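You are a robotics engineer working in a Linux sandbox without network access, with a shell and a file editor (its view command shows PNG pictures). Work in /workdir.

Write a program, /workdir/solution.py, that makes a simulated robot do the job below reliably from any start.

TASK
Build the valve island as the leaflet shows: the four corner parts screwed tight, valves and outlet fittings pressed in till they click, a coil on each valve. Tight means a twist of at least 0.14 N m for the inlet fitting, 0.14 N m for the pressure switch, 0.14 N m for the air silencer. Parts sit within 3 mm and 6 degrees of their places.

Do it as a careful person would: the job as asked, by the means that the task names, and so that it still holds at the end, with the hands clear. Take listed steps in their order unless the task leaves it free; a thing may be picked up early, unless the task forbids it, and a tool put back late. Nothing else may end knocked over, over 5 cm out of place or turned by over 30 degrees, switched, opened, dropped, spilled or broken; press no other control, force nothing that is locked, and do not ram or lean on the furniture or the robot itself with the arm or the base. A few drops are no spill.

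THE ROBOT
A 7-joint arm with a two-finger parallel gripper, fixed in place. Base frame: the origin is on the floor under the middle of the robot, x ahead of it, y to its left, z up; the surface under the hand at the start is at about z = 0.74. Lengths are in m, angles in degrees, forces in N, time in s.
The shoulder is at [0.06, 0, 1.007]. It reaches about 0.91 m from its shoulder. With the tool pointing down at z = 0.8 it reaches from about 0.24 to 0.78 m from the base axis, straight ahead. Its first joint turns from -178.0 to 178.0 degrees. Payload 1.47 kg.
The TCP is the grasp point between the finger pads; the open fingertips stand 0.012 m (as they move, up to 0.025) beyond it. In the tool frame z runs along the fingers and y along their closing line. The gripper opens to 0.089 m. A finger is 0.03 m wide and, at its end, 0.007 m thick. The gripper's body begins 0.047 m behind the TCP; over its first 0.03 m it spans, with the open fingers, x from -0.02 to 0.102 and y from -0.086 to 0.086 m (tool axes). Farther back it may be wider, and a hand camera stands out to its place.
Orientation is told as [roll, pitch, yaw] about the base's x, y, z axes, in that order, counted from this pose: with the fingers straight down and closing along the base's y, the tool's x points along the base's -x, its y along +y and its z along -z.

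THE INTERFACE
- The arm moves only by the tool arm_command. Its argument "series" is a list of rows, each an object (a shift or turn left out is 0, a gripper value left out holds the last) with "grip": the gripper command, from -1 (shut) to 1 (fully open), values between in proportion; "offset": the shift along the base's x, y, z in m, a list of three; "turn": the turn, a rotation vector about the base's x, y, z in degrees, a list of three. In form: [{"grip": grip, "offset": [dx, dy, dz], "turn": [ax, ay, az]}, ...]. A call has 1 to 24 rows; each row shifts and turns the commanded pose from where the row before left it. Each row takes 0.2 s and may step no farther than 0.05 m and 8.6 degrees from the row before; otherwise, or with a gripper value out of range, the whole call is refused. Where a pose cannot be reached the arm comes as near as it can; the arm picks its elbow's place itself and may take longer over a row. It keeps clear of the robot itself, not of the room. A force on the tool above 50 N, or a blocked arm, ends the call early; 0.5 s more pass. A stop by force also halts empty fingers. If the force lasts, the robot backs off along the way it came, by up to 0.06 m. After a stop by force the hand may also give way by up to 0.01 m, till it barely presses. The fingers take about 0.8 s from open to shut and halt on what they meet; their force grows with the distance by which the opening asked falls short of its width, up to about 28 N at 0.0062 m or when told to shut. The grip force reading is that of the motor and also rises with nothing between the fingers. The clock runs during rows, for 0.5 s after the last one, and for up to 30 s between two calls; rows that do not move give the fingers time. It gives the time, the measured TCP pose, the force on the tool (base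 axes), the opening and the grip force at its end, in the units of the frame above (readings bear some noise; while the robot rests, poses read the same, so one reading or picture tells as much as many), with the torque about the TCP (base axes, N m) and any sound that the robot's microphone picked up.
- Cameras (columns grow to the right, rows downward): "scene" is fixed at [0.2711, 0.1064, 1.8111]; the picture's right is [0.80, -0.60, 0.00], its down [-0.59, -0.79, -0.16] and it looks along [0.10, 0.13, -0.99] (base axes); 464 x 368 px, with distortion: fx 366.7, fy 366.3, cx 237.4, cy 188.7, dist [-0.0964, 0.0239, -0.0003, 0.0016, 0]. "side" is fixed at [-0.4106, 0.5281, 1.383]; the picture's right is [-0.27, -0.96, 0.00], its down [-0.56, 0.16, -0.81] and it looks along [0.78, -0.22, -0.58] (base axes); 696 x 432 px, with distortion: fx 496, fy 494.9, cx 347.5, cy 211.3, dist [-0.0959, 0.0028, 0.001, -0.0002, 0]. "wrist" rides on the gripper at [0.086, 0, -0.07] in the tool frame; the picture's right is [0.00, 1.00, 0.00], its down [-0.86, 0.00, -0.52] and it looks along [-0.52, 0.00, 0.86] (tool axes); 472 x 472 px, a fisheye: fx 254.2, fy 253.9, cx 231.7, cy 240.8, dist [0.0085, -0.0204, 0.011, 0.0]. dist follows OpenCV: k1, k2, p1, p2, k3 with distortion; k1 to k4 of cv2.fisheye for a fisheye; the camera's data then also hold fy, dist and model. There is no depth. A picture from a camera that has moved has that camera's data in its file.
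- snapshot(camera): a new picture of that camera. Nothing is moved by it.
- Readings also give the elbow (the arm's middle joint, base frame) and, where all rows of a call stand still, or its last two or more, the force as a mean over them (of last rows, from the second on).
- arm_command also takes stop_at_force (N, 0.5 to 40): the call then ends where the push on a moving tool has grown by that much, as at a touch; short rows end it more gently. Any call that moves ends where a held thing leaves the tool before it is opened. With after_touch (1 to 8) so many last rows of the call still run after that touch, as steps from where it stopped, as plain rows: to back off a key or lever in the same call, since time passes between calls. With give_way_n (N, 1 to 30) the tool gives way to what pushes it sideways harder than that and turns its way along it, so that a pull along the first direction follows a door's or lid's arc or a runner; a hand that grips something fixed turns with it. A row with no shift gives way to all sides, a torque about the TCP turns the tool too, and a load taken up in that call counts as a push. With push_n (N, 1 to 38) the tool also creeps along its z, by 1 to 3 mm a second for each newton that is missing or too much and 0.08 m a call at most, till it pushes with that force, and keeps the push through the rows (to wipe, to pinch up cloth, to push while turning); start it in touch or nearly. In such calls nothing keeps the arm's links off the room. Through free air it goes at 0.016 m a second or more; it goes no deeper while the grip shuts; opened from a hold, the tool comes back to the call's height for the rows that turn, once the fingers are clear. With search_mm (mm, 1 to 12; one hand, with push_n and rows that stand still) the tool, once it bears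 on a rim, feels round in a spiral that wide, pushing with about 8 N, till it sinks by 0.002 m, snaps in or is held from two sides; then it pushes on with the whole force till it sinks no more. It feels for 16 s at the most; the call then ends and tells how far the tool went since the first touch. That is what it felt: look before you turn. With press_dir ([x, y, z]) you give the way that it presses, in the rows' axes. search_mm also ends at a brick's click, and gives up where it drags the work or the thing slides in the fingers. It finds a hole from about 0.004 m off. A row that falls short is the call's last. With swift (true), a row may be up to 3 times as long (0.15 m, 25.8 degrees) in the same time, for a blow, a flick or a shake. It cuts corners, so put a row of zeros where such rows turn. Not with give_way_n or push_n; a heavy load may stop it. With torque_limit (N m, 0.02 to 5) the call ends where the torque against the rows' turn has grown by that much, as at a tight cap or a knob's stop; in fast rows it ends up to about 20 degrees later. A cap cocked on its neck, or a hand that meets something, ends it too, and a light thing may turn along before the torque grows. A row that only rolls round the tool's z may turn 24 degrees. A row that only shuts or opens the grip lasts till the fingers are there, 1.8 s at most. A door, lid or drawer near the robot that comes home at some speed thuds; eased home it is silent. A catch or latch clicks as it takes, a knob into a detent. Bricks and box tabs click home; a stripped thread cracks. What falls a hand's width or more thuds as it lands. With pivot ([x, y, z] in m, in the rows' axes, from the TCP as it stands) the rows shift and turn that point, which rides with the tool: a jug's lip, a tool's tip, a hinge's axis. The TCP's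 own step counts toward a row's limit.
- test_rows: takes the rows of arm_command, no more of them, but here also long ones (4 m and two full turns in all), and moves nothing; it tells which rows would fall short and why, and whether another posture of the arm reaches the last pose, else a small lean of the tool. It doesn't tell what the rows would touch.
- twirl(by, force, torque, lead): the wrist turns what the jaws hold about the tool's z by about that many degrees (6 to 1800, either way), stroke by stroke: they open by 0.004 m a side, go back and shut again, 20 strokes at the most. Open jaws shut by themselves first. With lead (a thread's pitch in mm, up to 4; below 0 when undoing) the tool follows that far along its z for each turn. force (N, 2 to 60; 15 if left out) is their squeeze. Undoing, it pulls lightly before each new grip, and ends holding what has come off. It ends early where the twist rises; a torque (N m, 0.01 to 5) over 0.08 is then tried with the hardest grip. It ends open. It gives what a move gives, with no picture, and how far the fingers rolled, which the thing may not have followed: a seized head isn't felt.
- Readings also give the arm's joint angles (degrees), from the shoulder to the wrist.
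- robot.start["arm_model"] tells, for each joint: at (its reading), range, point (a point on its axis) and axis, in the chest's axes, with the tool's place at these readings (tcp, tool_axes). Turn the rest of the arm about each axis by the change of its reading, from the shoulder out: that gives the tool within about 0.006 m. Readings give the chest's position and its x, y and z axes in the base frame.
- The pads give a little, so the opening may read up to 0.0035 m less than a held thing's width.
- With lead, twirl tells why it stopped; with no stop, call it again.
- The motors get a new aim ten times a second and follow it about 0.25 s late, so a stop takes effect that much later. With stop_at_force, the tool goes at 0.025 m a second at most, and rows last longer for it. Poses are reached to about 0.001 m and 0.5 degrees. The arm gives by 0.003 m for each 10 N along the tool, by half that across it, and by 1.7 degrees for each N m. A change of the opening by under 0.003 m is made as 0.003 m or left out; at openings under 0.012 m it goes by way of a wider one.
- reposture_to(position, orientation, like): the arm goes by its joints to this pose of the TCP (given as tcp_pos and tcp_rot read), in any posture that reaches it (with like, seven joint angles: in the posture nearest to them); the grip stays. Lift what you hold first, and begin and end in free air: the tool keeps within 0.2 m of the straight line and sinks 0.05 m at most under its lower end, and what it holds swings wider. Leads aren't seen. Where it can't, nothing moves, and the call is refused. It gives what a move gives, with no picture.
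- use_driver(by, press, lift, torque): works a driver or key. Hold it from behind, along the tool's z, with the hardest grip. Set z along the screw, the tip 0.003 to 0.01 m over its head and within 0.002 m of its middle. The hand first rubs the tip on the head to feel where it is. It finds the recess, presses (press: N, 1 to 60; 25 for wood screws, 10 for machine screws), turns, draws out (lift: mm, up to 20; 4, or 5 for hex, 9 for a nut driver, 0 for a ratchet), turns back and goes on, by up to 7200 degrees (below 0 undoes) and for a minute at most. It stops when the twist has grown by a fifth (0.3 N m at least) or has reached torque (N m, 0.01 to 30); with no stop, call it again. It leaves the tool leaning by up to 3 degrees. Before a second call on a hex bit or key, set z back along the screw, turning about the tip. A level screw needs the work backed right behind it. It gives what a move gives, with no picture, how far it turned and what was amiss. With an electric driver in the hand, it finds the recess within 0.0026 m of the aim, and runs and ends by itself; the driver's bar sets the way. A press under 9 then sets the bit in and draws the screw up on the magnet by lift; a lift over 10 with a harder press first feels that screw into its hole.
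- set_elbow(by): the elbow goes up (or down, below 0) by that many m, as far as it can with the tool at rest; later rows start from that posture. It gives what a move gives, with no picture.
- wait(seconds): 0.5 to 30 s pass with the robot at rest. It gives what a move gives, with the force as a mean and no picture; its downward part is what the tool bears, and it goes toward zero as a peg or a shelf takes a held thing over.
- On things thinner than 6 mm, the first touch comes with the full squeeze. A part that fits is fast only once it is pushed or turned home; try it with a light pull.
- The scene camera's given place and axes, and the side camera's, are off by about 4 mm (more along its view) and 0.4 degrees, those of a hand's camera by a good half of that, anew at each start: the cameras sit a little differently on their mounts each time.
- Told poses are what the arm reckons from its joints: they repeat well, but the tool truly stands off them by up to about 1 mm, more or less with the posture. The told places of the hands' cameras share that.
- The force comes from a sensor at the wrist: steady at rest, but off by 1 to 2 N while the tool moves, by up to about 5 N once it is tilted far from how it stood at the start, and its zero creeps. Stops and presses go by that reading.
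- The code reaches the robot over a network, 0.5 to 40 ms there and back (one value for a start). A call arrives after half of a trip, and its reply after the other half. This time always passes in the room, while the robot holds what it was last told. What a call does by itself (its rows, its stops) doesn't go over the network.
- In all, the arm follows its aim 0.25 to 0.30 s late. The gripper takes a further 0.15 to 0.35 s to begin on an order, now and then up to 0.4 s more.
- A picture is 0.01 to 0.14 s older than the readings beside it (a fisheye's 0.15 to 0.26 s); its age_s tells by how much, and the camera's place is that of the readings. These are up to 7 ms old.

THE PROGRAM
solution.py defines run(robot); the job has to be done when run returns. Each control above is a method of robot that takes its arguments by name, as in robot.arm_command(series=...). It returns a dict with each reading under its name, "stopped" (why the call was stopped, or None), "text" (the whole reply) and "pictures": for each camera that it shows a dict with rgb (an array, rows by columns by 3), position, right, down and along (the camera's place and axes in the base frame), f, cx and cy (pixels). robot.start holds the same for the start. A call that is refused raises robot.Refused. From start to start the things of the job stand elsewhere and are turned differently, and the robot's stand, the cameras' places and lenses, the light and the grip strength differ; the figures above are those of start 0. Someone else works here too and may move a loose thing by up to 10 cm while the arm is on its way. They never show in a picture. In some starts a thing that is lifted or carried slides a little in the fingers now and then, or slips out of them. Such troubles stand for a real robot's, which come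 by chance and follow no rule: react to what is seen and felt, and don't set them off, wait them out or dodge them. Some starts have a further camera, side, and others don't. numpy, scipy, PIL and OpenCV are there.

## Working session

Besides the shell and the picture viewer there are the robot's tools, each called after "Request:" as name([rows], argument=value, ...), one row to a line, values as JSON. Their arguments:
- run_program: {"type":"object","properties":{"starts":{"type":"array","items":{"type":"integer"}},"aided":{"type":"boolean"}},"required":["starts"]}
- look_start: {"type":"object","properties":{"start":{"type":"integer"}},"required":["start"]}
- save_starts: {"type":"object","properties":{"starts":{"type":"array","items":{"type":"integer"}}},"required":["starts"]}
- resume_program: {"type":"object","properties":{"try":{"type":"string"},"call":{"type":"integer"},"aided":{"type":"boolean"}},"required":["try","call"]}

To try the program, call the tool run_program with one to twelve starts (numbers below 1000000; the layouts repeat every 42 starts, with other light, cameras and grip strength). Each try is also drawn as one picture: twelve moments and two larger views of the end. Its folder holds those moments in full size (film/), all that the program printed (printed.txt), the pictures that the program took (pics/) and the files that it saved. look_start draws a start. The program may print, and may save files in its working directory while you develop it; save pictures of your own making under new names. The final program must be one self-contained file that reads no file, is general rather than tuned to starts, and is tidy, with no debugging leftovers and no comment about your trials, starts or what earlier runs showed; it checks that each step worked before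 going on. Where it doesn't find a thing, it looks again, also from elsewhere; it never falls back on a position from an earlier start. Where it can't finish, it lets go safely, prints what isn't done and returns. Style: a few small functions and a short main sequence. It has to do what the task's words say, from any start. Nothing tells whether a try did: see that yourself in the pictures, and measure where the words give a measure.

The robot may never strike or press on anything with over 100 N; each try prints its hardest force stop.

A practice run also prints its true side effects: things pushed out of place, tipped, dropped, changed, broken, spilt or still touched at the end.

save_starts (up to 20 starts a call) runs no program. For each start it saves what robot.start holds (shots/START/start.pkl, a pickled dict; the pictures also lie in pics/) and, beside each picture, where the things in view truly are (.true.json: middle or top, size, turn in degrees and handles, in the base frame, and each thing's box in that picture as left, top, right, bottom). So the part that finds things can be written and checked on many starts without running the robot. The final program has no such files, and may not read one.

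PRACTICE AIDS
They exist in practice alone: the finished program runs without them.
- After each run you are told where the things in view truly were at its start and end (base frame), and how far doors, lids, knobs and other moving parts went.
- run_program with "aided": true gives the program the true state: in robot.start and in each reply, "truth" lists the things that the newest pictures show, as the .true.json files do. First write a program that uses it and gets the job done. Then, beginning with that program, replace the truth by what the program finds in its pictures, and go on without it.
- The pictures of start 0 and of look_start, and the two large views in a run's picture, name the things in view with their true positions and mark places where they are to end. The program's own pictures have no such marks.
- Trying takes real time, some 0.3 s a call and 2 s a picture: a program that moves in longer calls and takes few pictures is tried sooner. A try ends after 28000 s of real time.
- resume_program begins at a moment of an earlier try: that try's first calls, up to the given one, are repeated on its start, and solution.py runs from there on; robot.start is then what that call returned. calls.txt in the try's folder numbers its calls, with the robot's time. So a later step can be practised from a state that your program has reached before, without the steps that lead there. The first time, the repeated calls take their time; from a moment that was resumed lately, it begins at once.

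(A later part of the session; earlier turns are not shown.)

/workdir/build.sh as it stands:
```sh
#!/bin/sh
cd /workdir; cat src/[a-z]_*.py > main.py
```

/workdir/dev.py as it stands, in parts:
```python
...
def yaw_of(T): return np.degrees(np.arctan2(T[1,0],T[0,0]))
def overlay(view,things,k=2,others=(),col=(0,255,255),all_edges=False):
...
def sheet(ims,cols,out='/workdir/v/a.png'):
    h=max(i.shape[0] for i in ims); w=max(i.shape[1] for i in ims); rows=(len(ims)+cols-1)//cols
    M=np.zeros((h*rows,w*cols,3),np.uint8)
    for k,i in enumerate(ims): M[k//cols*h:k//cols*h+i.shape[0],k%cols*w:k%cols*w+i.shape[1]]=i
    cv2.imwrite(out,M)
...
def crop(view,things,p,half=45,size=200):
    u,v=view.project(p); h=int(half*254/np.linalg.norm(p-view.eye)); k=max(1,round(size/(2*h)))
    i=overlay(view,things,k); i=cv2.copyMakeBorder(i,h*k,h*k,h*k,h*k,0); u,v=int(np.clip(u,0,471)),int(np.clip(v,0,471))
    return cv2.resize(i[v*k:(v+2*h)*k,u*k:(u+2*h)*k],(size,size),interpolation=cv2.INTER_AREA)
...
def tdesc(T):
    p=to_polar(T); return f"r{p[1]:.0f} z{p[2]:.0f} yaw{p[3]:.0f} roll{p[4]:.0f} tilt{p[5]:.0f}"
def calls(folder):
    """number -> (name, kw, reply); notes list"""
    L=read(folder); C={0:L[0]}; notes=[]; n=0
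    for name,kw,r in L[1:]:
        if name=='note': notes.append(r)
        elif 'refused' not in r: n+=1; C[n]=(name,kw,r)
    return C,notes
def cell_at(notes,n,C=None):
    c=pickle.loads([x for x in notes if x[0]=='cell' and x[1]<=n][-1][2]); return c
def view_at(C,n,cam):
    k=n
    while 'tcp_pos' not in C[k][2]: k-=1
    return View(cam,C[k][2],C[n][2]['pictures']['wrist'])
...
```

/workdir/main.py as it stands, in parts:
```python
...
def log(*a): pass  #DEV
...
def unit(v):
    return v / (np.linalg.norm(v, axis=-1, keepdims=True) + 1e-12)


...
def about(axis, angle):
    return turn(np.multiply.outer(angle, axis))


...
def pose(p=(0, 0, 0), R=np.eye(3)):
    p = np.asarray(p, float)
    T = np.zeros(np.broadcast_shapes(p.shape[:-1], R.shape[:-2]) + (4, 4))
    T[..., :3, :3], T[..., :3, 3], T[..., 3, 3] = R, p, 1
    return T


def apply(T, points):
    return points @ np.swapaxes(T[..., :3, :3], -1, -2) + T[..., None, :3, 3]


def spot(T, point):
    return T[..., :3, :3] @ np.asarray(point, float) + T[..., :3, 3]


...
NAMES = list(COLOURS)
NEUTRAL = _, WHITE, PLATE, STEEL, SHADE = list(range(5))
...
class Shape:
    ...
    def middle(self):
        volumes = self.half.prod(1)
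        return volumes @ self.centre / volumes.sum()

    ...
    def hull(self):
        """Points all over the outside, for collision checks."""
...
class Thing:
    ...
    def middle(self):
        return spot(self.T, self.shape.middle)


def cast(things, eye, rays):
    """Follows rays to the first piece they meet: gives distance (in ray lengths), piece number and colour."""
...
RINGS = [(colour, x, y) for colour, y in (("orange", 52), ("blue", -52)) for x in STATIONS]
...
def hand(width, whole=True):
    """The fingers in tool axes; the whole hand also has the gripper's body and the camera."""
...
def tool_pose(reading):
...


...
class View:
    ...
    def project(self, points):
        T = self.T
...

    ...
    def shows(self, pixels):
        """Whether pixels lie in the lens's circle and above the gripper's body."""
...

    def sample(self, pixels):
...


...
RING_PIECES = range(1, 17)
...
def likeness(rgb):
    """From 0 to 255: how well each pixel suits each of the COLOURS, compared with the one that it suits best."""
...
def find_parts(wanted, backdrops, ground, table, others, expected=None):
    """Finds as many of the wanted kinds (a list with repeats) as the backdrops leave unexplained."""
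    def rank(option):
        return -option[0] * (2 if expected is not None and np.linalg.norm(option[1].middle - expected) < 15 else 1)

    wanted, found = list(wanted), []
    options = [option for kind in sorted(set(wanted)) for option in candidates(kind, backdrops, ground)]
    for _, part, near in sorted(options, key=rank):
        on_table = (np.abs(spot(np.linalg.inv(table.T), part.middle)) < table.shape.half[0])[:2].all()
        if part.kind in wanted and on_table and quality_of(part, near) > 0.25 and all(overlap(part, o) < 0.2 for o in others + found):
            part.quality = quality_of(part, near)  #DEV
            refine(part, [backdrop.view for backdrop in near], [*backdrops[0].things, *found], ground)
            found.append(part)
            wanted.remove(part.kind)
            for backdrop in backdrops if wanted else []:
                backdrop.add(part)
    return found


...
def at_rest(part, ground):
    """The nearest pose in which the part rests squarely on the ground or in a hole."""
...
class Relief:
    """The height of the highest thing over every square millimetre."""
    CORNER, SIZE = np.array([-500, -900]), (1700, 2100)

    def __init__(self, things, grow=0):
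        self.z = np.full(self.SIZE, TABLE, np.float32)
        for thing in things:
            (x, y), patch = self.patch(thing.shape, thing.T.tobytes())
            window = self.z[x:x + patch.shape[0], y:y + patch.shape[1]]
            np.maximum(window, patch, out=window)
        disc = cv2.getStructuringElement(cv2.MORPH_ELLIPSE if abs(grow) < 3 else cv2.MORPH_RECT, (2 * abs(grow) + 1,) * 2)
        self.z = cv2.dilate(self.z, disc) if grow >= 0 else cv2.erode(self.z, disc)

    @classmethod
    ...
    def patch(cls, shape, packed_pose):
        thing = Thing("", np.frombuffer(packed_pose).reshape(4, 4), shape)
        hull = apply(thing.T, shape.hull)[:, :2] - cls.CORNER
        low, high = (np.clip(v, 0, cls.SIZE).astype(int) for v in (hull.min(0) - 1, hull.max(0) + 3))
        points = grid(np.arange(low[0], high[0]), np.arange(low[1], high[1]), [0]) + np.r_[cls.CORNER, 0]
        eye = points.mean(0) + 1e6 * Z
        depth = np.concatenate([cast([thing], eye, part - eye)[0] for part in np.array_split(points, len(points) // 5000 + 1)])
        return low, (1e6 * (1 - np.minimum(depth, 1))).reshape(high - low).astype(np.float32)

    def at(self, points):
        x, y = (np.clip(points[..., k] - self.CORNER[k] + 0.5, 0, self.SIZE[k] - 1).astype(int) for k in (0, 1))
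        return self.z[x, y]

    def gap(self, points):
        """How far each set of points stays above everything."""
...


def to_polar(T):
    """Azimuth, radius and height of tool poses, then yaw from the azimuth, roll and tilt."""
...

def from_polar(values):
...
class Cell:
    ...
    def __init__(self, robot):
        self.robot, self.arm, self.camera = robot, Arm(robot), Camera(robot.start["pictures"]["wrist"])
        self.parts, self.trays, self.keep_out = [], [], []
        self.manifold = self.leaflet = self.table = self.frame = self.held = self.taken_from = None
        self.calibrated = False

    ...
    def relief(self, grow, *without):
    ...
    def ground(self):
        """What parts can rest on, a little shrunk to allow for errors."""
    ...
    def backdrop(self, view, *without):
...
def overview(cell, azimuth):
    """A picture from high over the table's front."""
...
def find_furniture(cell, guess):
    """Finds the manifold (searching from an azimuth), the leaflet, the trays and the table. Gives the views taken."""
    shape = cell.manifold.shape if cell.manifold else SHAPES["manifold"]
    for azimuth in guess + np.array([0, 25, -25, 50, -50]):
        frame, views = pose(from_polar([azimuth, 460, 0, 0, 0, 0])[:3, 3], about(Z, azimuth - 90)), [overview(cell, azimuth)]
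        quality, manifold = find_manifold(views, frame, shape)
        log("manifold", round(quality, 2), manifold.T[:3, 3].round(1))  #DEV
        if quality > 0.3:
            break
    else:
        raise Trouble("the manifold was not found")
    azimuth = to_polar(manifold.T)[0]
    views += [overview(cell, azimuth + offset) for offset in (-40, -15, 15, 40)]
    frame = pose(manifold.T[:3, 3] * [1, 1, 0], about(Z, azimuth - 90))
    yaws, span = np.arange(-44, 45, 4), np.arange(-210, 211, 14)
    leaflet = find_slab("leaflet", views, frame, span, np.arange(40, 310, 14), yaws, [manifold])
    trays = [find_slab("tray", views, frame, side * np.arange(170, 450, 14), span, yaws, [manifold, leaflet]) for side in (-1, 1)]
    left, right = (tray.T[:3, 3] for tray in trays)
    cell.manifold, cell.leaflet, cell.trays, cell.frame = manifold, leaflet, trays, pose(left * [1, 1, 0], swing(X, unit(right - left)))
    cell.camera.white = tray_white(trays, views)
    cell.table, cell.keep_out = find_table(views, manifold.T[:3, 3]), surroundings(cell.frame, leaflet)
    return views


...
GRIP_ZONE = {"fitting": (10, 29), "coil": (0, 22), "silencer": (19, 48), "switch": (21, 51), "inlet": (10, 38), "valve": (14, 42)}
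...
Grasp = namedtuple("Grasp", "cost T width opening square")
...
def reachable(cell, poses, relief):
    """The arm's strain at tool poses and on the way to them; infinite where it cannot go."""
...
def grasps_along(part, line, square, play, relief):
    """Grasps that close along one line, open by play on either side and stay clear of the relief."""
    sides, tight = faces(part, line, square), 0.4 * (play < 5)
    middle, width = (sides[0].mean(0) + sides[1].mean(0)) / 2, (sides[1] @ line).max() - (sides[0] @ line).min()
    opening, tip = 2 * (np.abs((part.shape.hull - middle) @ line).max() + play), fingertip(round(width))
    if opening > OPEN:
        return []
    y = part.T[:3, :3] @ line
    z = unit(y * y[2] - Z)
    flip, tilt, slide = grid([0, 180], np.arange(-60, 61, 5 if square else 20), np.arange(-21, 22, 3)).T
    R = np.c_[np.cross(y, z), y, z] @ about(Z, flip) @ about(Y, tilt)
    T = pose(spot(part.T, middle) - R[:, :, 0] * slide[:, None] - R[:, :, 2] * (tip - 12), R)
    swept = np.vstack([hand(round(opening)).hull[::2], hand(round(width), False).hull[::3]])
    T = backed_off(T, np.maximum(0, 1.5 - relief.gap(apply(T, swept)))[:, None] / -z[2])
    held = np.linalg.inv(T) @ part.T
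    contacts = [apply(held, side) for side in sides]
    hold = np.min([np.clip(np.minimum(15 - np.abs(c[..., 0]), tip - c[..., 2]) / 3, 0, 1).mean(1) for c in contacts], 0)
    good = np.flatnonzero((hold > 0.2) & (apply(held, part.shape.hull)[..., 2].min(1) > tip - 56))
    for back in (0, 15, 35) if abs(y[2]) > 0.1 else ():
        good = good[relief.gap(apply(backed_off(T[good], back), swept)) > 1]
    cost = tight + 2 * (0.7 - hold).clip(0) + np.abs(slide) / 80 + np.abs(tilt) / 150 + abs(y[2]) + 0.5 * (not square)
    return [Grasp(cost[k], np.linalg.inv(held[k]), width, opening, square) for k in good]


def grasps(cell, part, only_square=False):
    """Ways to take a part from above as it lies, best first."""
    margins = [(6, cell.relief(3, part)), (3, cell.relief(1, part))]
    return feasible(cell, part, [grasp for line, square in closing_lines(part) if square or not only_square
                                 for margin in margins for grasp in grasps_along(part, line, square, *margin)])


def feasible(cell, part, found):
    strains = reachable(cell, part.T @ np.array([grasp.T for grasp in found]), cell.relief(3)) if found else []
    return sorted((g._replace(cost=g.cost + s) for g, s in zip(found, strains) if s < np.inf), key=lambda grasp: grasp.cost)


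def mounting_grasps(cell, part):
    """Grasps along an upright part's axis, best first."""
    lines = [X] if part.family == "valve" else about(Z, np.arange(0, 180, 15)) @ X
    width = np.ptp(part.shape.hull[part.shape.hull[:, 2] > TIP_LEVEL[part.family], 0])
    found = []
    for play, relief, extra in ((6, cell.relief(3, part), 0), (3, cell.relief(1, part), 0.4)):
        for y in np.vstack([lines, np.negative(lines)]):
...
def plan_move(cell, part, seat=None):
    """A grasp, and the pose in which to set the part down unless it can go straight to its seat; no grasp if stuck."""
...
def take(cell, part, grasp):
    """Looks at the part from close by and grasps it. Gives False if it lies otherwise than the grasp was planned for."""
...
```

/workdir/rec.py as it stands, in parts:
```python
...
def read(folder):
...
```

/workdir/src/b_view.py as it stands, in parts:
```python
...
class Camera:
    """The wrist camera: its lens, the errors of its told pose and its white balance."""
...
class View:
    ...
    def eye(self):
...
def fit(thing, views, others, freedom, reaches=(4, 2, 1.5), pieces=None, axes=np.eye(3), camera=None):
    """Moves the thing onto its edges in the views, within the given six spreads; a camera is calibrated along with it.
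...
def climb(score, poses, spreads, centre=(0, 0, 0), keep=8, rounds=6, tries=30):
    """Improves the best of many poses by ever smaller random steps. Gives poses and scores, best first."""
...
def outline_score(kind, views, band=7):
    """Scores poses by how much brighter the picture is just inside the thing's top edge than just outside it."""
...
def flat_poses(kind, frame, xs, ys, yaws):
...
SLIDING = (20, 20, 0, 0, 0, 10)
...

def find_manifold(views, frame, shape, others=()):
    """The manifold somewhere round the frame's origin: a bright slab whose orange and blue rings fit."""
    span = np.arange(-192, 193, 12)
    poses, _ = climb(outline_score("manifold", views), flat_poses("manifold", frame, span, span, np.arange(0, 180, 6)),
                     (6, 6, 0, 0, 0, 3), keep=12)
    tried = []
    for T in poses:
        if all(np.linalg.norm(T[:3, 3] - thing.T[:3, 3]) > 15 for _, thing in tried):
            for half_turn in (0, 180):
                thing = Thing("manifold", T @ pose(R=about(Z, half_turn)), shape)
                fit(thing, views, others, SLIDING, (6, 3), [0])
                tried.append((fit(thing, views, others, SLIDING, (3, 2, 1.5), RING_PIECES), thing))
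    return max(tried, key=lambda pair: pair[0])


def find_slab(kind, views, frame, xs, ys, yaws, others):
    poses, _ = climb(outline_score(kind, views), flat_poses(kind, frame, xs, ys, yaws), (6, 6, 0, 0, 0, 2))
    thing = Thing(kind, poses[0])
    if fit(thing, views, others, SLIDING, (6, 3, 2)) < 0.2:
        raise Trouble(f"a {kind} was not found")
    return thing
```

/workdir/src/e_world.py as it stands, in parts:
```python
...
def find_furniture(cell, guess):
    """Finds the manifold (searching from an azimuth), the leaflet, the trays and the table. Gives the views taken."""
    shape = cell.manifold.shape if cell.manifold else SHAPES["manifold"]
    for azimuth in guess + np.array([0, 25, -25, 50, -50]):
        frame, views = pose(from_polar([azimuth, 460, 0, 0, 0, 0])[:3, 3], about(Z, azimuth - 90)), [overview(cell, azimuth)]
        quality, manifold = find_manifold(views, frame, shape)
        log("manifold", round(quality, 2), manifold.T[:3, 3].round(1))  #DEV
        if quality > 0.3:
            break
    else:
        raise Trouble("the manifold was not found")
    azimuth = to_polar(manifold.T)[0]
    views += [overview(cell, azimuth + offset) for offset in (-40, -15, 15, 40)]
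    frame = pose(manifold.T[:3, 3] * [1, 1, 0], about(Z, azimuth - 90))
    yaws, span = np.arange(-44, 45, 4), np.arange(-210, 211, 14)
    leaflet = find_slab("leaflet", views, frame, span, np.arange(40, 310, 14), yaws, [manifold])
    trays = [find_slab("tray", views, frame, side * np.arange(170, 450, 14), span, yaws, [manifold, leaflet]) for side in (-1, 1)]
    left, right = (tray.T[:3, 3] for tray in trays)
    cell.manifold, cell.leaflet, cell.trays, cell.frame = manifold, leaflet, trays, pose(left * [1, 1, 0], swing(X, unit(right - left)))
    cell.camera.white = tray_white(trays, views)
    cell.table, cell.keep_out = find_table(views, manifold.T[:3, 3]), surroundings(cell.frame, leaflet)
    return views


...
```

View /workdir/v/a.png

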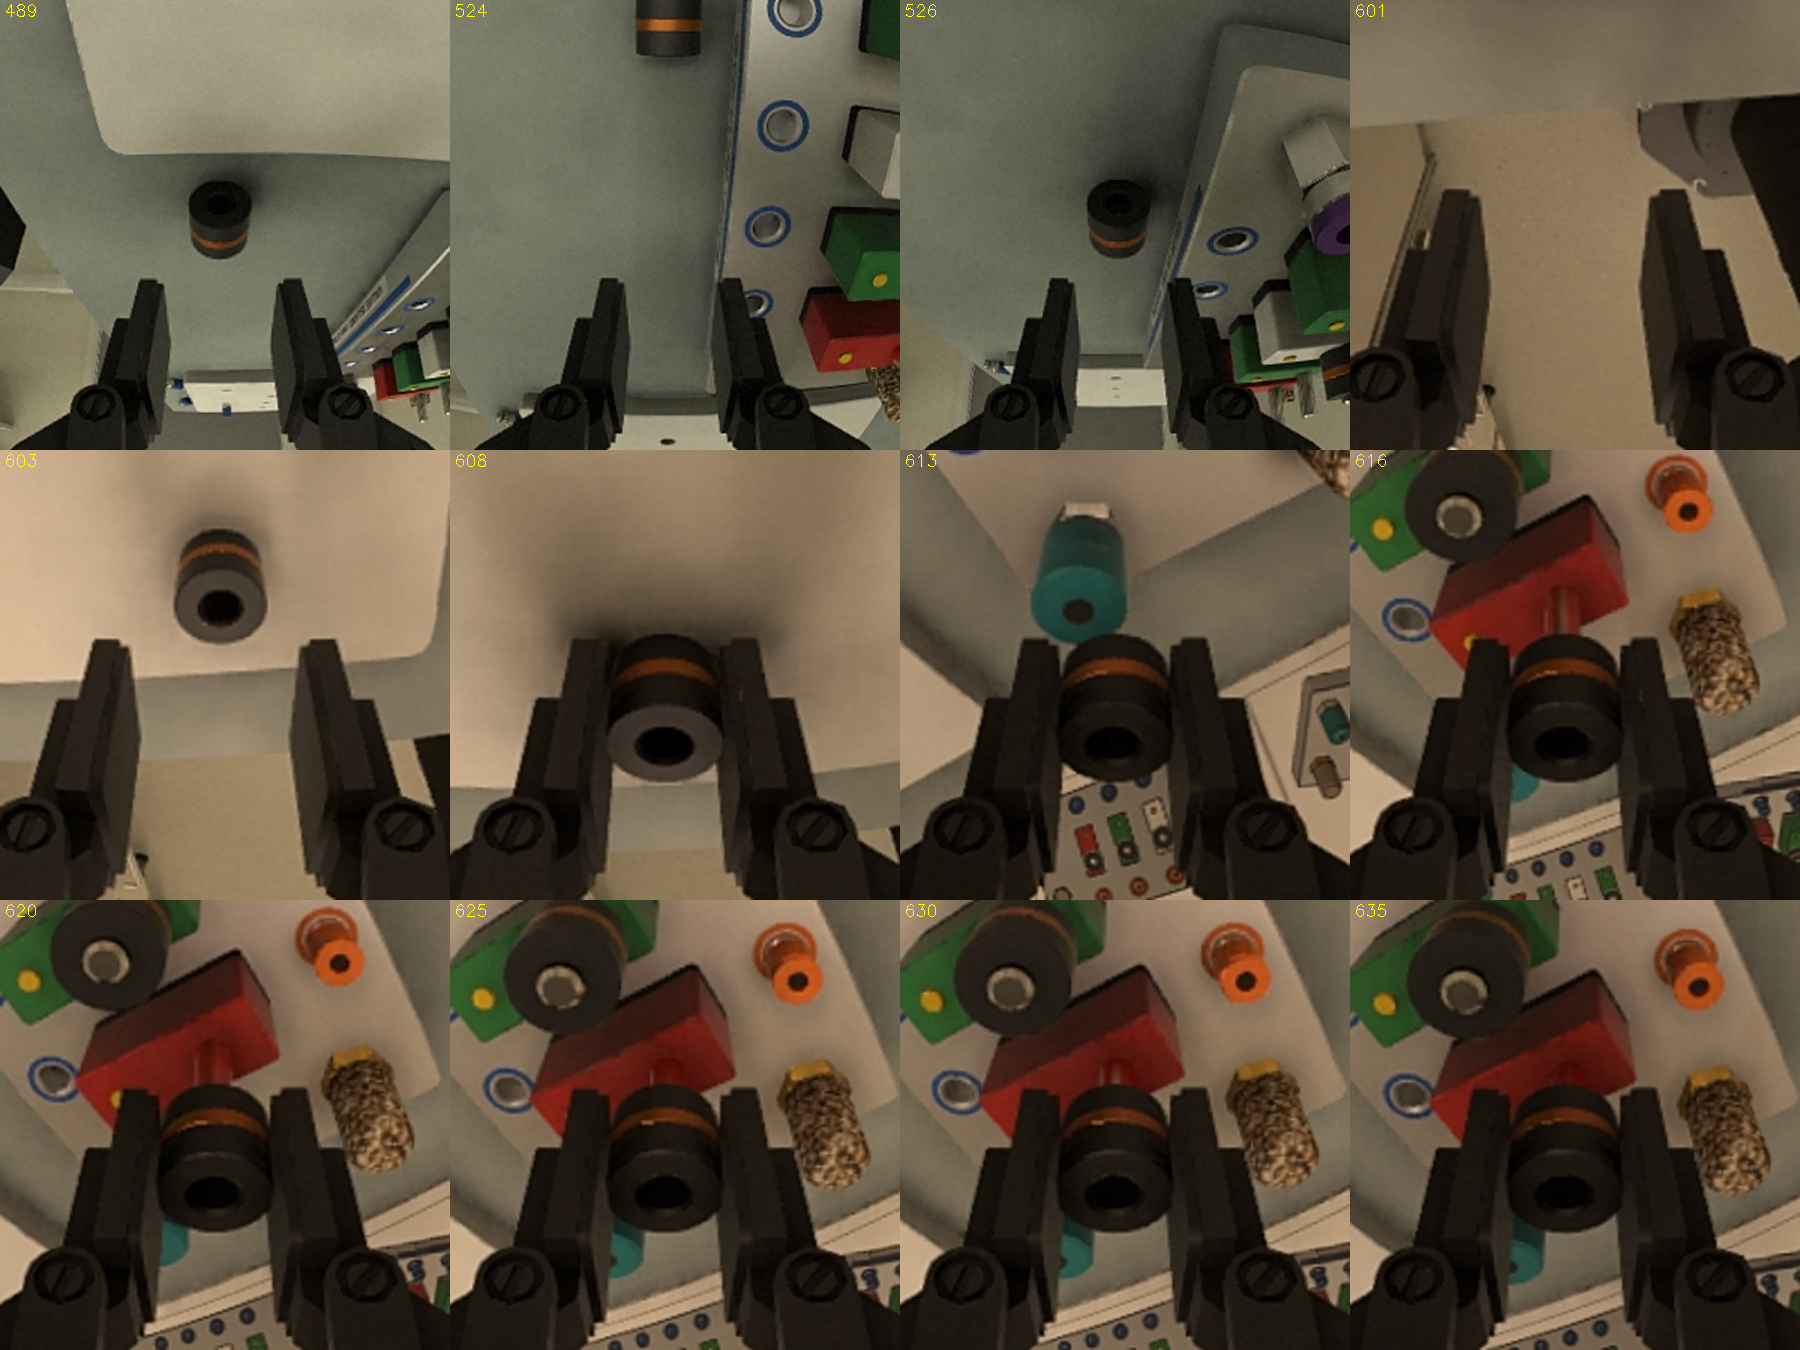

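```bash
cd /workdir; cat > t4.py <<'EOF'
from dev import *
C,N=calls('runs/016_start5')
for n in (528,564,598,634,668):
    c=cell_at(N,n); r=C[n][2]; T=tool_pose(r); w=round(r['width']*1000)
    H=hand(w); loc=np.linalg.inv(c.manifold.T)@T
    P=apply(loc,H.hull); S=c.manifold.shape
    d=np.abs(P[:,None]-S.centre)-S.half
    rad=np.hypot(*(P[:,None]-S.centre)[...,:2].transpose(2,0,1))-S.half[:,0]
    d[:,S.round,0]=rad[:,S.round]; d[:,S.round,1]=-9
    D=np.linalg.norm(d.clip(0),axis=2)+d.max(2).clip(None,0)
    k=np.argsort(D.min(1))[:2]
    print(n,w,r['contact_force'],r['ft_torque'],[(H.hull[i].round().tolist(),round(D[i].min(),1),S.pieces[D[i].argmin()][0],P[i].round(1).tolist()) for i in k])
    k=np.argsort(D[:,17:].min(1))[:1]; print('     parts',[(H.hull[i].round().tolist(),round(D[i,17:].min(),1),S.pieces[17+D[i,17:].argmin()]) for i in k])
c=cell_at(N,522); ims=[]
for n in [n for n in C if C[n][0]=='snapshot' and 505<n<523]:
    v=view_at(C,n,c.camera); ph=[p for p in c.parts if p.kind=='coil']
    for p in ph:
        if p.middle[0]<0 or p.middle[0]>700:
            u=v.project(p.middle)
            if v.shows(u): ims.append(crop(v,[p],p.middle,60,300))
c=cell_at(N,558)
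for n in [n for n in C if C[n][0]=='snapshot' and 505<n<523]:
    v=view_at(C,n,c.camera); p=[p for p in c.parts if p.kind=='coil' and p.middle[0]<0][0]
    if v.shows(v.project(p.middle)): ims.append(crop(v,[p],p.middle,60,300))
sheet(ims,5)
EOF
python3 t4.py
```

```text
528 28 [-0.5, 0.0, 1.3] [0.01, 0.0, 0.01] [([9.0, 27.0, 14.0], np.float64(0.8), 'plate', [-73.5, -67.8, 0.8]), ([7.0, 27.0, 14.0], np.float64(1.5), 'plate', [-72.1, -67.7, 1.5])]
     parts [([18.0, 52.0, -25.0], np.float64(5.3), ('purple', 25.299999999999997, 29.5, 10.4, -113, -40))]
564 28 [-0.6, -0.5, 1.3] [0.05, 0.01, 0.02] [([9.0, 27.0, 14.0], np.float64(1.2), 'plate', [-63.2, -66.7, 1.2]), ([9.0, 26.0, 14.0], np.float64(1.3), 'plate', [-63.1, -68.2, 1.2])]
     parts [([12.0, 67.0, -32.0], np.float64(12.8), ('green', 6.5, 33.5, (11, 27), -63, 0))]
598 28 [0.1, -0.3, 0.5] [0.04, 0.05, 0.01] [([9.0, 27.0, 14.0], np.float64(0.7), 'plate', [-73.9, -67.4, 0.7]), ([9.0, 26.0, 14.0], np.float64(1.1), 'plate', [-73.8, -68.9, 0.7])]
     parts [([18.0, 52.0, -25.0], np.float64(4.6), ('purple', 25.299999999999997, 29.5, 10.4, -113, -40))]
634 28 [0.3, 0.2, 1.0] [0.01, 0.01, -0.01] [([9.0, 27.0, 14.0], np.float64(1.0), 'plate', [-73.6, -67.6, 1.0]), ([9.0, 26.0, 14.0], np.float64(1.5), 'plate', [-73.5, -69.1, 1.0])]
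     parts [([18.0, 52.0, -25.0], np.float64(5.6), ('purple', 25.299999999999997, 29.5, 10.4, -113, -40))]
668 28 [-0.1, -0.5, 0.5] [0.04, 0.03, 0.0] [([9.0, 27.0, 14.0], np.float64(0.8), 'plate', [-73.2, -66.5, 0.8]), ([9.0, 26.0, 14.0], np.float64(0.8), 'plate', [-73.2, -68.0, 0.8])]
     parts [([18.0, 52.0, -25.0], np.float64(5.4), ('purple', 25.299999999999997, 29.5, 10.4, -113, -40))]
```

View /workdir/v/a.png

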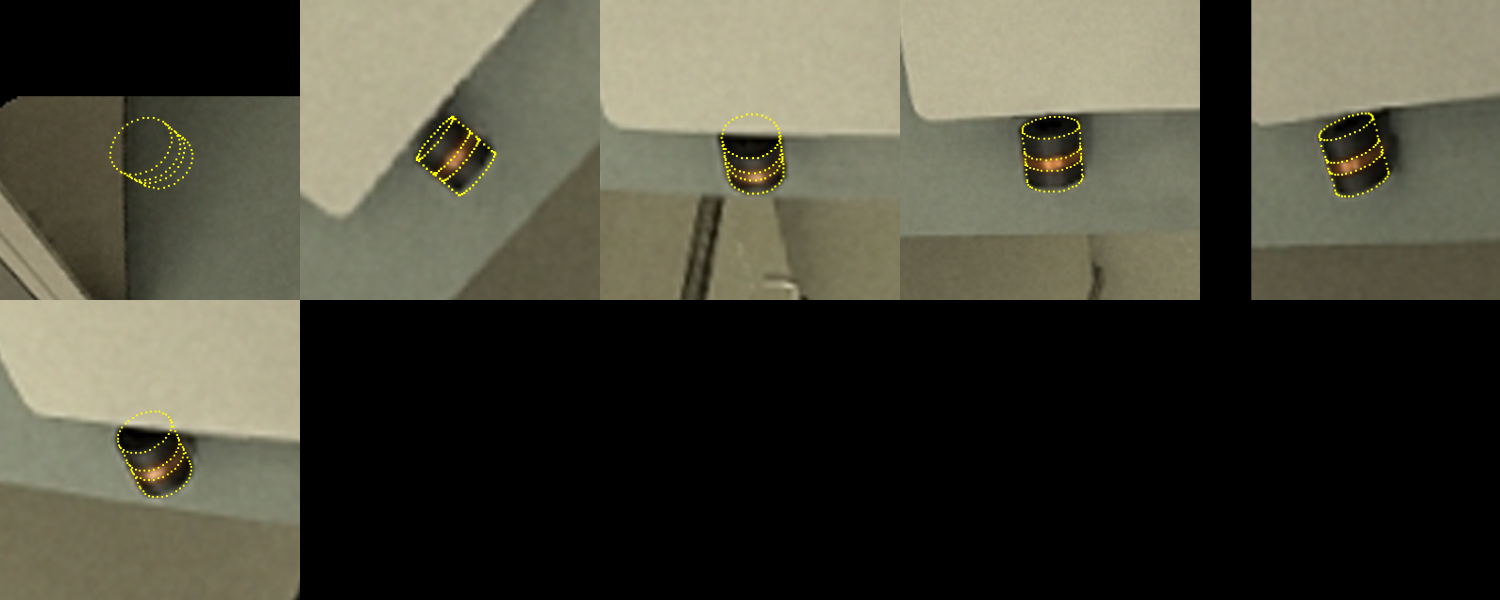

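```bash
cd /workdir; python3 - <<'EOF'
def sub(path,a,b):
    s=open(path).read(); assert s.count(a)==1,(path,a,s.count(a)); open(path,'w').write(s.replace(a,b))
s=open('src/b_view.py').read()
a=s.index('def find_manifold'); b=s.index('def find_slab')
s=s[:a]+'''def colour_score(shape, view):
    """Scores poses by how well the tops of the shape's coloured rods and blocks show in their colours."""
    chosen = np.flatnonzero(np.isin(shape.colour, [*NEUTRAL, NAMES.index("black")], invert=True) & (shape.half[:, 2] > 2))
    tops = shape.centre[chosen] + shape.half[chosen] * Z
    maps = np.array([cv2.GaussianBlur(cv2.dilate(cv2.medianBlur(m, 3), np.ones((5, 5))), (0, 0), 3) for m in likeness(view.rgb / view.camera.white)])

    def score(poses):
        u, v = np.moveaxis(view.project(apply(poses, tops)).round().astype(int).clip(0, 471), -1, 0)
        return maps[shape.colour[chosen], v, u].sum(1) / 255 / (len(chosen) + 4)
    return score


def find_manifold(view, frame, shape):
    """The manifold somewhere round the frame's origin: a bright slab whose rings and mounted parts fit."""
    span, outline, colours = np.arange(-192, 193, 12), outline_score("manifold", [view]), colour_score(shape, view)
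    poses, _ = climb(lambda T: outline(T) + 2 * colours(T), flat_poses("manifold", frame, span, span, np.arange(0, 360, 6)),
                     (6, 6, 0, 0, 0, 3), keep=24)
    tried = []
    for T in poses:
        if all(np.abs(apply(T, 100 * np.eye(3)) - apply(other, 100 * np.eye(3))).max() > 12 for _, other, _ in tried):
            thing = Thing("manifold", T, shape)
            fit(thing, [view], [], SLIDING, (6, 3), [0, *range(17, len(shape.half))])
            quality = fit(thing, [view], [], SLIDING, (3, 2, 1.5), range(1, len(shape.half)))
            tried.append((quality * (1 + outline(thing.T[None])[0] + 2 * colours(thing.T[None])[0]), T, thing))
    log("  options", [(round(q, 2), t.T[:2, 3].round().tolist()) for q, _, t in sorted(tried, key=lambda entry: -entry[0])[:3]])  #DEV
    return max(tried, key=lambda entry: entry[0])[::2]


'''+s[b:]
open('src/b_view.py','w').write(s)
sub('src/e_world.py','find_manifold(views, frame, shape)','find_manifold(views[0], frame, shape)')
EOF
./build.sh; cat > t4.py <<'EOF'
from dev import *
main.log=print
ims=[]
for run,ns in (('016_start7',(4,665,667,676,736)),('016_start5',(4,498)),('016_start0',(4,440))):
    C,N=calls('runs/'+run)
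    for n in ns:
        while C[n][0]!='snapshot' or 'wrist' not in C[n][2]['pictures']: n+=1
        c=cell_at(N,min(max(n,45),700)); cam=c.camera if n>20 else Camera(C[0][2]['pictures']['wrist']); v=view_at(C,n,cam)
        az=to_polar(v.hand.T)[0]; frame=pose(from_polar([az, 460, 0, 0, 0, 0])[:3, 3], about(Z, az - 90)); t=time.time()
        q,m=find_manifold(v,frame,c.manifold.shape); print(run,n,round(q,2),(m.T-c.manifold.T)[:3,3].round(1),round(yaw_of(m.T)-yaw_of(c.manifold.T),1),round(time.time()-t,1))
        ims.append(overlay(v,[m],1)[:386])
sheet(ims[:6],3)
EOF
python3 t4.py
```

```text
  options [(np.float64(1.03), [375.0, 446.0]), (np.float64(1.01), [375.0, 446.0]), (np.float64(0.76), [341.0, 421.0])]
016_start7 6 1.03 [2.4 1.5 0. ] -0.1 1.8
  options [(np.float64(1.6), [373.0, 444.0]), (np.float64(0.56), [441.0, 494.0]), (np.float64(0.26), [356.0, 447.0])]
016_start7 665 1.6 [ 0.  -0.   0.2] -0.0 4.9
  options [(np.float64(0.52), [305.0, 396.0]), (np.float64(0.22), [326.0, 501.0]), (np.float64(0.16), [312.0, 518.0])]
016_start7 667 0.52 [-68.  -48.9   0.2] 0.0 11.1
  options [(np.float64(1.64), [373.0, 445.0]), (np.float64(0.68), [407.0, 469.0]), (np.float64(0.59), [441.0, 494.0])]
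016_start7 676 1.64 [0.2 0.1 0.2] -0.1 6.2
  options [(np.float64(1.66), [372.0, 444.0]), (np.float64(0.59), [440.0, 494.0]), (np.float64(0.36), [440.0, 505.0])]
016_start7 736 1.66 [-0.3 -0.   0.2] 0.1 5.1
  options [(np.float64(1.01), [412.0, 377.0]), (np.float64(0.93), [412.0, 377.0]), (np.float64(0.22), [376.0, 415.0])]
016_start5 6 1.01 [1.  1.3 0. ] 0.0 1.3
  options [(np.float64(1.81), [411.0, 375.0]), (np.float64(0.48), [353.0, 436.0])]
016_start5 498 1.81 [0.4 0.1 0.2] -0.0 2.3
  options [(np.float64(0.9), [381.0, 348.0]), (np.float64(0.83), [381.0, 348.0]), (np.float64(0.15), [305.0, 300.0])]
016_start0 6 0.9 [ 1.7 -0.   0. ] -0.1 1.7
  options [(np.float64(0.04), [665.0, 114.0]), (np.float64(0.03), [578.0, 193.0]), (np.float64(0.02), [579.0, 196.0])]
016_start0 441 0.04 [ 2.852e+02 -2.334e+02  1.000e-01] 13.2 2.1
```

View /workdir/v/a.png

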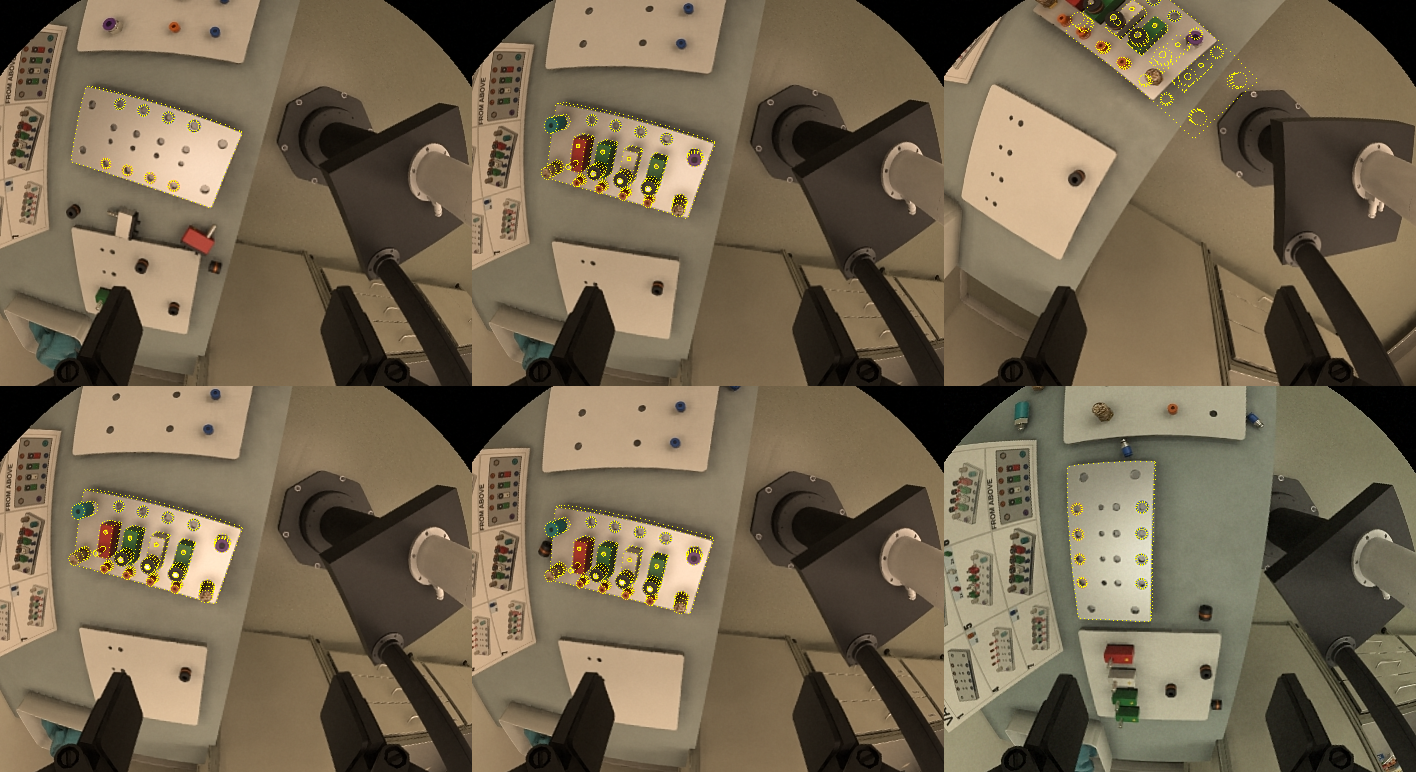

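```bash
cd /workdir; cat > ed.py <<'EOF'
def sub(path,a,b):
    path='/workdir/src/'+path+'.py'; s=open(path).read(); assert s.count(a)==1,(path,a,s.count(a)); open(path,'w').write(s.replace(a,b))
def redo(path,name,text):
    """replace a top-level def by text"""
    import re
    path='/workdir/src/'+path+'.py'; s=open(path).read()
    m=re.search(r'^def '+name+r'\(.*?(?=^\S|\Z)',s,re.S|re.M) 
    m=re.compile(r'^def '+name+r'\(.*\n(?:(?:[ \t].*)?\n)*',re.M).search(s); assert m,name
    open(path,'w').write(s[:m.start()]+text.strip('\n')+('\n\n\n' if m.end()<len(s) else '\n')+s[m.end():])
EOF
python3 - <<'EOF'
from ed import *
redo('b_view','find_manifold','''
def right_way_round(manifold, view):
    """Whether the rings that should be orange are redder than those that should be blue."""
    circle = about(Z, np.arange(0, 360, 20)) @ X * 8.7
    red, _, blue = view.sample(view.project(apply(manifold.T, np.vstack([circle + [x, y, 0] for _, x, y in RINGS])))).T
    orange_side, blue_side = np.log((red + 0.05) / (blue + 0.05)).reshape(2, -1).mean(1)
    return orange_side > blue_side


def find_manifold(view, frame, shape):
    """The manifold somewhere round the frame's origin, a bright slab whose rings and mounted parts fit, and its score."""
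    span, outline, colours = np.arange(-192, 193, 12), outline_score("manifold", [view]), colour_score(shape, view)
    poses, _ = climb(lambda T: outline(T) + 2 * colours(T), flat_poses("manifold", frame, span, span, np.arange(0, 360, 6)),
                     (6, 6, 0, 0, 0, 3), keep=24)
    tried, found = [], []
    for T in poses:
        if all(np.abs(apply(T, 100 * np.eye(3)) - apply(other, 100 * np.eye(3))).max() > 12 for other in tried):
            thing = Thing("manifold", T, shape)
            fit(thing, [view], [], SLIDING, (6, 3), [0, *range(RING_PIECES.stop, len(shape.half))])
            edges = fit(thing, [view], [], SLIDING, (3, 2, 1.5), range(1, len(shape.half)))
            tried.append(T)
            found.append((thing, edges * right_way_round(thing, view) * (1 + outline(thing.T[None])[0] + 2 * colours(thing.T[None])[0])))
    log("  options", [(float(round(q, 2)), t.T[:2, 3].round().tolist()) for t, q in sorted(found, key=lambda pair: -pair[1])[:3]])  #DEV
    return max(found, key=lambda pair: pair[1])
''')
sub('e_world','''    for azimuth in guess + np.array([0, 25, -25, 50, -50]):
        frame, views = pose(from_polar([azimuth, 460, 0, 0, 0, 0])[:3, 3], about(Z, azimuth - 90)), [overview(cell, azimuth)]
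        quality, manifold = find_manifold(views[0], frame, shape)
        log("manifold", round(quality, 2), manifold.T[:3, 3].round(1))  #DEV
        if quality > 0.3:
            break
''','''    azimuths = list(guess + np.array([0, 20, -20, 40, -40]))
    for _ in range(6):
        azimuth = azimuths.pop(0) if azimuths else guess
        frame, views = pose(from_polar([azimuth, 460, 0, 0, 0, 0])[:3, 3], about(Z, azimuth - 90)), [overview(cell, azimuth)]
        manifold, score = find_manifold(views[0], frame, shape)
        if score > 0.2 and abs(to_polar(manifold.T)[0] - azimuth) > 12:
            azimuths.insert(0, to_polar(manifold.T)[0])
        elif score > 0.45:
            break
''')
redo('c_find','refine','''
def leans(part, rest, things, ground):
    """Whether a part's pose is far from any rest, or the part has something beside it to lean on."""
    hull = apply(part.T, part.shape.hull)
    around = ground.at(hull[:, None] + 5 * np.array([X, -X, Y, -Y]))
    neighbours = [apply(other.T, other.shape.hull[::3]) for other in things if other.family in GRIP_ZONE and np.linalg.norm(other.middle - part.middle) < 70]
    return (part.T[2, :3] @ rest[2, :3] < np.cos(np.radians(14)) or np.ptp(around) > 5
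            or any(np.linalg.norm(hull[::3, None] - points, axis=2).min() < 4 for points in neighbours))


def refine(part, views, others, ground):
    """Fits a part to its edges, at rest unless leaning suits them clearly better. Gives the share of edges found."""
    leaning = Thing(part.kind, part.T)
    free = fit(leaning, views, others, (4, 4, 3, 8, 8, 10), (4, 2, 1.5))
    rests = [at_rest(part, ground), at_rest(leaning, ground)]
    rests = [Thing(part.kind, T) for T in rests[:1 + (np.abs(rests[0] - rests[1]).max() > 1)]]
    square, k = max((fit(rest, views, others, (4, 4, 0.3, 0.3, 0.3, 10), (4, 2, 1.5)), k) for k, rest in enumerate(rests))
    part.T = rests[k].T
    if free > 1.15 * square + 0.03 and leans(leaning, part.T, others, ground):
        sunk = -ground.gap(apply(leaning.T, part.shape.hull))
        if sunk > 1 and leaning.T[2, 2] < 0.8:
            toward = unit(views[-1].eye - leaning.middle)
            leaning.T = pose(toward * min(sunk - 0.5, 5)) @ leaning.T
            free = fit(leaning, views, others, (1, 1, 0.2, 1, 1, 3), (2, 1.5))
        part.T = leaning.T if free > 1.15 * square + 0.03 else part.T
    if part.kind == "coil" and part.T[2, 2] < 0:
        part.T = part.T @ pose(22 * Z, about(X, 180))
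    part.info = (square, free)  #DEV
    return max(square, free)
''')
sub('c_find','''            refine(part, [backdrop.view for backdrop in near], [*backdrops[0].things, *found], ground)
            found.append(part)
''','''            if refine(part, [backdrop.view for backdrop in near], [*backdrops[0].things, *found], ground) < 0.2:
                continue
            found.append(part)
''')
sub('f_plan','hand(round(opening)).hull[::2], hand(round(width), False).hull[::3]])','hand(round(opening)).hull, hand(round(width), False).hull[::3]])')
EOF
./build.sh; cat > t4.py <<'EOF'
from dev import *
import cProfile,pstats
C,N=calls('runs/016_start5')
c=cell_at(N,530); p=[p for p in c.parts if p.kind=='coil' and 200<p.middle[0]<400][0]
print(len(hand(28).hull),len(hand(28,False).hull))
pr=cProfile.Profile(); pr.enable(); g,T=plan_move(c,p,pose([21,12,33.5])); pr.disable(); print(g.cost,tdesc(p.T@g.T))
pstats.Stats(pr).sort_stats('cumtime').print_stats(16)
EOF
python3 t4.py | cut -c1-140
```

```text
3871 2900
0.9553355674306807 r419 z766 yaw201 roll0 tilt0
         501290 function calls (501282 primitive calls) in 24.486 seconds

   Ordered by: cumulative time
   List reduced from 280 to 16 due to restriction <16>

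   ncalls  tottime  percall  cumtime  percall filename:lineno(function)
        1    0.001    0.001   24.492   24.492 /workdir/main.py:1233(plan_move)
        2    0.002    0.001   20.333   10.167 /workdir/main.py:1142(grasps)
       34    0.067    0.002   13.249    0.390 /workdir/main.py:1118(grasps_along)
        1    0.002    0.002   11.128   11.128 /workdir/main.py:1213(plan_laying_down)
     1516   10.045    0.007   10.055    0.007 /workdir/main.py:46(apply)
      114    0.189    0.002    6.920    0.061 /workdir/main.py:739(__init__)
       20    0.001    0.000    5.602    0.280 /workdir/main.py:958(relief)
       14    0.084    0.006    5.060    0.361 /workdir/main.py:748(patch)
      250    3.175    0.013    4.869    0.019 /workdir/main.py:181(cast)
        3    0.052    0.017    4.155    1.385 /workdir/main.py:1191(best_move)
      182    0.444    0.002    3.311    0.018 /workdir/main.py:763(gap)
       16    0.001    0.000    3.273    0.205 /workdir/main.py:1091(reachable)
       16    0.704    0.044    3.238    0.202 /workdir/main.py:809(solve)
      182    0.956    0.005    2.776    0.015 /workdir/main.py:759(at)
       14    0.007    0.000    2.140    0.153 /workdir/main.py:1179(set_down_poses)
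        2    0.001    0.000    2.014    1.007 /workdir/main.py:1206(plan_standing_up)
```

```bash
cd /workdir; python3 - <<'EOF'
from ed import *
redo('a_geo','apply','''
def apply(T, points):
    if T.ndim == 3 and points.ndim == 2:
        rows = T[:, :3].reshape(-1, 4).astype(np.float32) @ np.c_[points, np.ones(len(points))].T.astype(np.float32)
        return rows.reshape(len(T), 3, len(points)).swapaxes(1, 2)
    return points @ np.swapaxes(T[..., :3, :3], -1, -2) + T[..., None, :3, 3]
''')
sub('d_arm','''        x, y = (np.clip(points[..., k] - self.CORNER[k] + 0.5, 0, self.SIZE[k] - 1).astype(int) for k in (0, 1))
        return self.z[x, y]
''','''        x, y = ((points[..., k] + (0.5 - self.CORNER[k])).astype(np.int32) for k in (0, 1))
        return self.z.take(x * self.SIZE[1] + y, mode="clip")
''')
sub('d_arm','CORNER, SIZE = np.array([-500, -900]), (1700, 2100)','CORNER, SIZE = (-500, -900), (1700, 2100)')
sub('d_arm','''        disc = cv2.getStructuringElement(cv2.MORPH_ELLIPSE if abs(grow) < 3 else cv2.MORPH_RECT, (2 * abs(grow) + 1,) * 2)
        self.z = cv2.dilate(self.z, disc) if grow >= 0 else cv2.erode(self.z, disc)
''','''        self.z = (cv2.dilate if grow >= 0 else cv2.erode)(self.z, np.ones((2 * abs(grow) + 1,) * 2))
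''')
sub('d_arm','''        depth = np.concatenate([cast([thing], eye, part - eye)[0] for part in np.array_split(points, len(points) // 5000 + 1)])
''','''        depth = np.concatenate([cast([thing], eye, row - eye)[0] for row in np.array_split(points, len(points) // 2000 + 1)])
''')
sub('f_plan','''    return [Grasp(cost[k], np.linalg.inv(held[k]), width, opening, square) for k in good]
''','''    ranked = good[np.argsort(cost[good])]
    chosen = [k for n, k in enumerate(ranked) if np.sum((flip + tilt)[ranked[:n]] == (flip + tilt)[k]) < 4]
    return [Grasp(cost[k], np.linalg.inv(held[k]), width, opening, square) for k in chosen]
''')
redo('f_plan','feasible','''
def feasible(cell, part, found):
    """The grasps that the arm can reach, best first; those like one that has failed come late."""
    if not found:
        return []
    tools, marks = part.T @ np.array([grasp.T for grasp in found]), np.array([[0, 0, 25], [0, 30, 0], [30, 0, 0]])
    costs = reachable(cell, tools, cell.relief(3))
    for T in cell.failed:
        costs += 1.5 * (np.linalg.norm(apply(tools, marks) - apply(T, marks), axis=2).max(1) < 10)
    return sorted((g._replace(cost=g.cost + c) for g, c in zip(found, costs) if c < np.inf), key=lambda grasp: grasp.cost)
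''')
sub('e_world','self.parts, self.trays, self.keep_out = [], [], []','self.parts, self.trays, self.keep_out, self.failed = [], [], [], []')
EOF
./build.sh; sed -i 's/^c=cell_at(N,530);/c=cell_at(N,530); c.failed=[];/' t4.py; python3 t4.py | cut -c1-140 | head -22
```

```text
3871 2900Traceback (most recent call last):
  File "/workdir/t4.py", line 6, in <module>
    pr=cProfile.Profile(); pr.enable(); g,T=plan_move(c,p,pose([21,12,33.5])); pr.disable(); print(g.cost,tdesc(p.T@g.T))
                                                                                                   ^^^^^^
AttributeError: 'NoneType' object has no attribute 'cost'
```

```bash
cd /workdir; cat > t4.py <<'EOF'
from dev import *
C,N=calls('runs/016_start5')
c=cell_at(N,530); c.failed=[]; p=[p for p in c.parts if p.kind=='coil' and 200<p.middle[0]<400][0]
print((np.linalg.inv(c.manifold.T)@p.T).round(2), spot(np.linalg.inv(c.manifold.T),p.middle))
t=time.time(); G=grasps(c,p); print(len(G),time.time()-t)
for g in G[:8]: print(round(g.cost,2),g.square,round(g.width,1),round(g.opening),tdesc(p.T@g.T),g.T[:3,1].round(2))
EOF
python3 t4.py
```

```text
[[ 0.000e+00 -3.000e-02  1.000e+00 -6.528e+01]
 [ 0.000e+00  1.000e+00  3.000e-02 -9.409e+01]
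 [-1.000e+00  0.000e+00  0.000e+00 -1.574e+01]
 [ 0.000e+00  0.000e+00  0.000e+00  1.000e+00]] [-54.28064798 -93.79706805 -15.72883965]
71 7.188194036483765
0.96 False 30.0 42 r419 z766 yaw201 roll0 tilt0 [0.   0.5  0.87]
1.04 False 30.0 42 r423 z766 yaw320 roll0 tilt0 [-0.    0.5  -0.87]
1.08 False 30.0 42 r420 z766 yaw320 roll0 tilt0 [-0.    0.5  -0.87]
1.26 False 30.0 36 r424 z766 yaw201 roll0 tilt0 [0.   0.5  0.87]
1.31 False 30.0 36 r422 z766 yaw201 roll0 tilt0 [0.   0.5  0.87]
1.35 False 31.0 37 r422 z766 yaw124 roll0 tilt0 [ 0.   -0.71  0.71]
1.35 False 31.0 37 r422 z766 yaw304 roll0 tilt0 [-0.    0.71 -0.71]
1.35 False 31.0 37 r420 z766 yaw216 roll0 tilt0 [0.   0.71 0.71]
```

```bash
cd /workdir; python3 - <<'EOF'
from ed import *
sub('f_plan','''    ranked = good[np.argsort(cost[good])]
    chosen = [k for n, k in enumerate(ranked) if np.sum((flip + tilt)[ranked[:n]] == (flip + tilt)[k]) < 4]
    return [Grasp(cost[k], np.linalg.inv(held[k]), width, opening, square) for k in chosen]
''','''    return [Grasp(cost[k], np.linalg.inv(held[k]), width, opening, square) for k in good]
''')
EOF
./build.sh; cat > t4.py <<'EOF'
from dev import *
import cProfile,pstats
C,N=calls('runs/016_start5')
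c=cell_at(N,530); c.failed=[]; p=[p for p in c.parts if p.kind=='coil' and 200<p.middle[0]<400][0]
c.relief(1)
pr=cProfile.Profile(); pr.enable(); g,T=plan_move(c,p,pose([21,12,33.5])); pr.disable(); print(g.cost,tdesc(p.T@g.T))
pstats.Stats(pr).sort_stats('tottime').print_stats(8)
EOF
python3 t4.py | cut -c1-140
```

```text
0.9553352898522218 r419 z766 yaw201 roll0 tilt0
         454031 function calls (454023 primitive calls) in 8.861 seconds

   Ordered by: internal time
   List reduced from 281 to 8 due to restriction <8>

   ncalls  tottime  percall  cumtime  percall filename:lineno(function)
      164    1.362    0.008    1.362    0.008 {method 'take' of 'numpy.ndarray' objects}
     1212    0.787    0.001    0.845    0.001 /workdir/main.py:46(apply)
     9694    0.695    0.000    0.695    0.000 {method 'astype' of 'numpy.ndarray' objects}
       16    0.659    0.041    3.139    0.196 /workdir/main.py:811(solve)
       76    0.531    0.007    0.531    0.007 {erode}
      256    0.525    0.002    1.119    0.004 /workdir/main.py:802(forward)
       20    0.351    0.018    0.351    0.018 {dilate}
```

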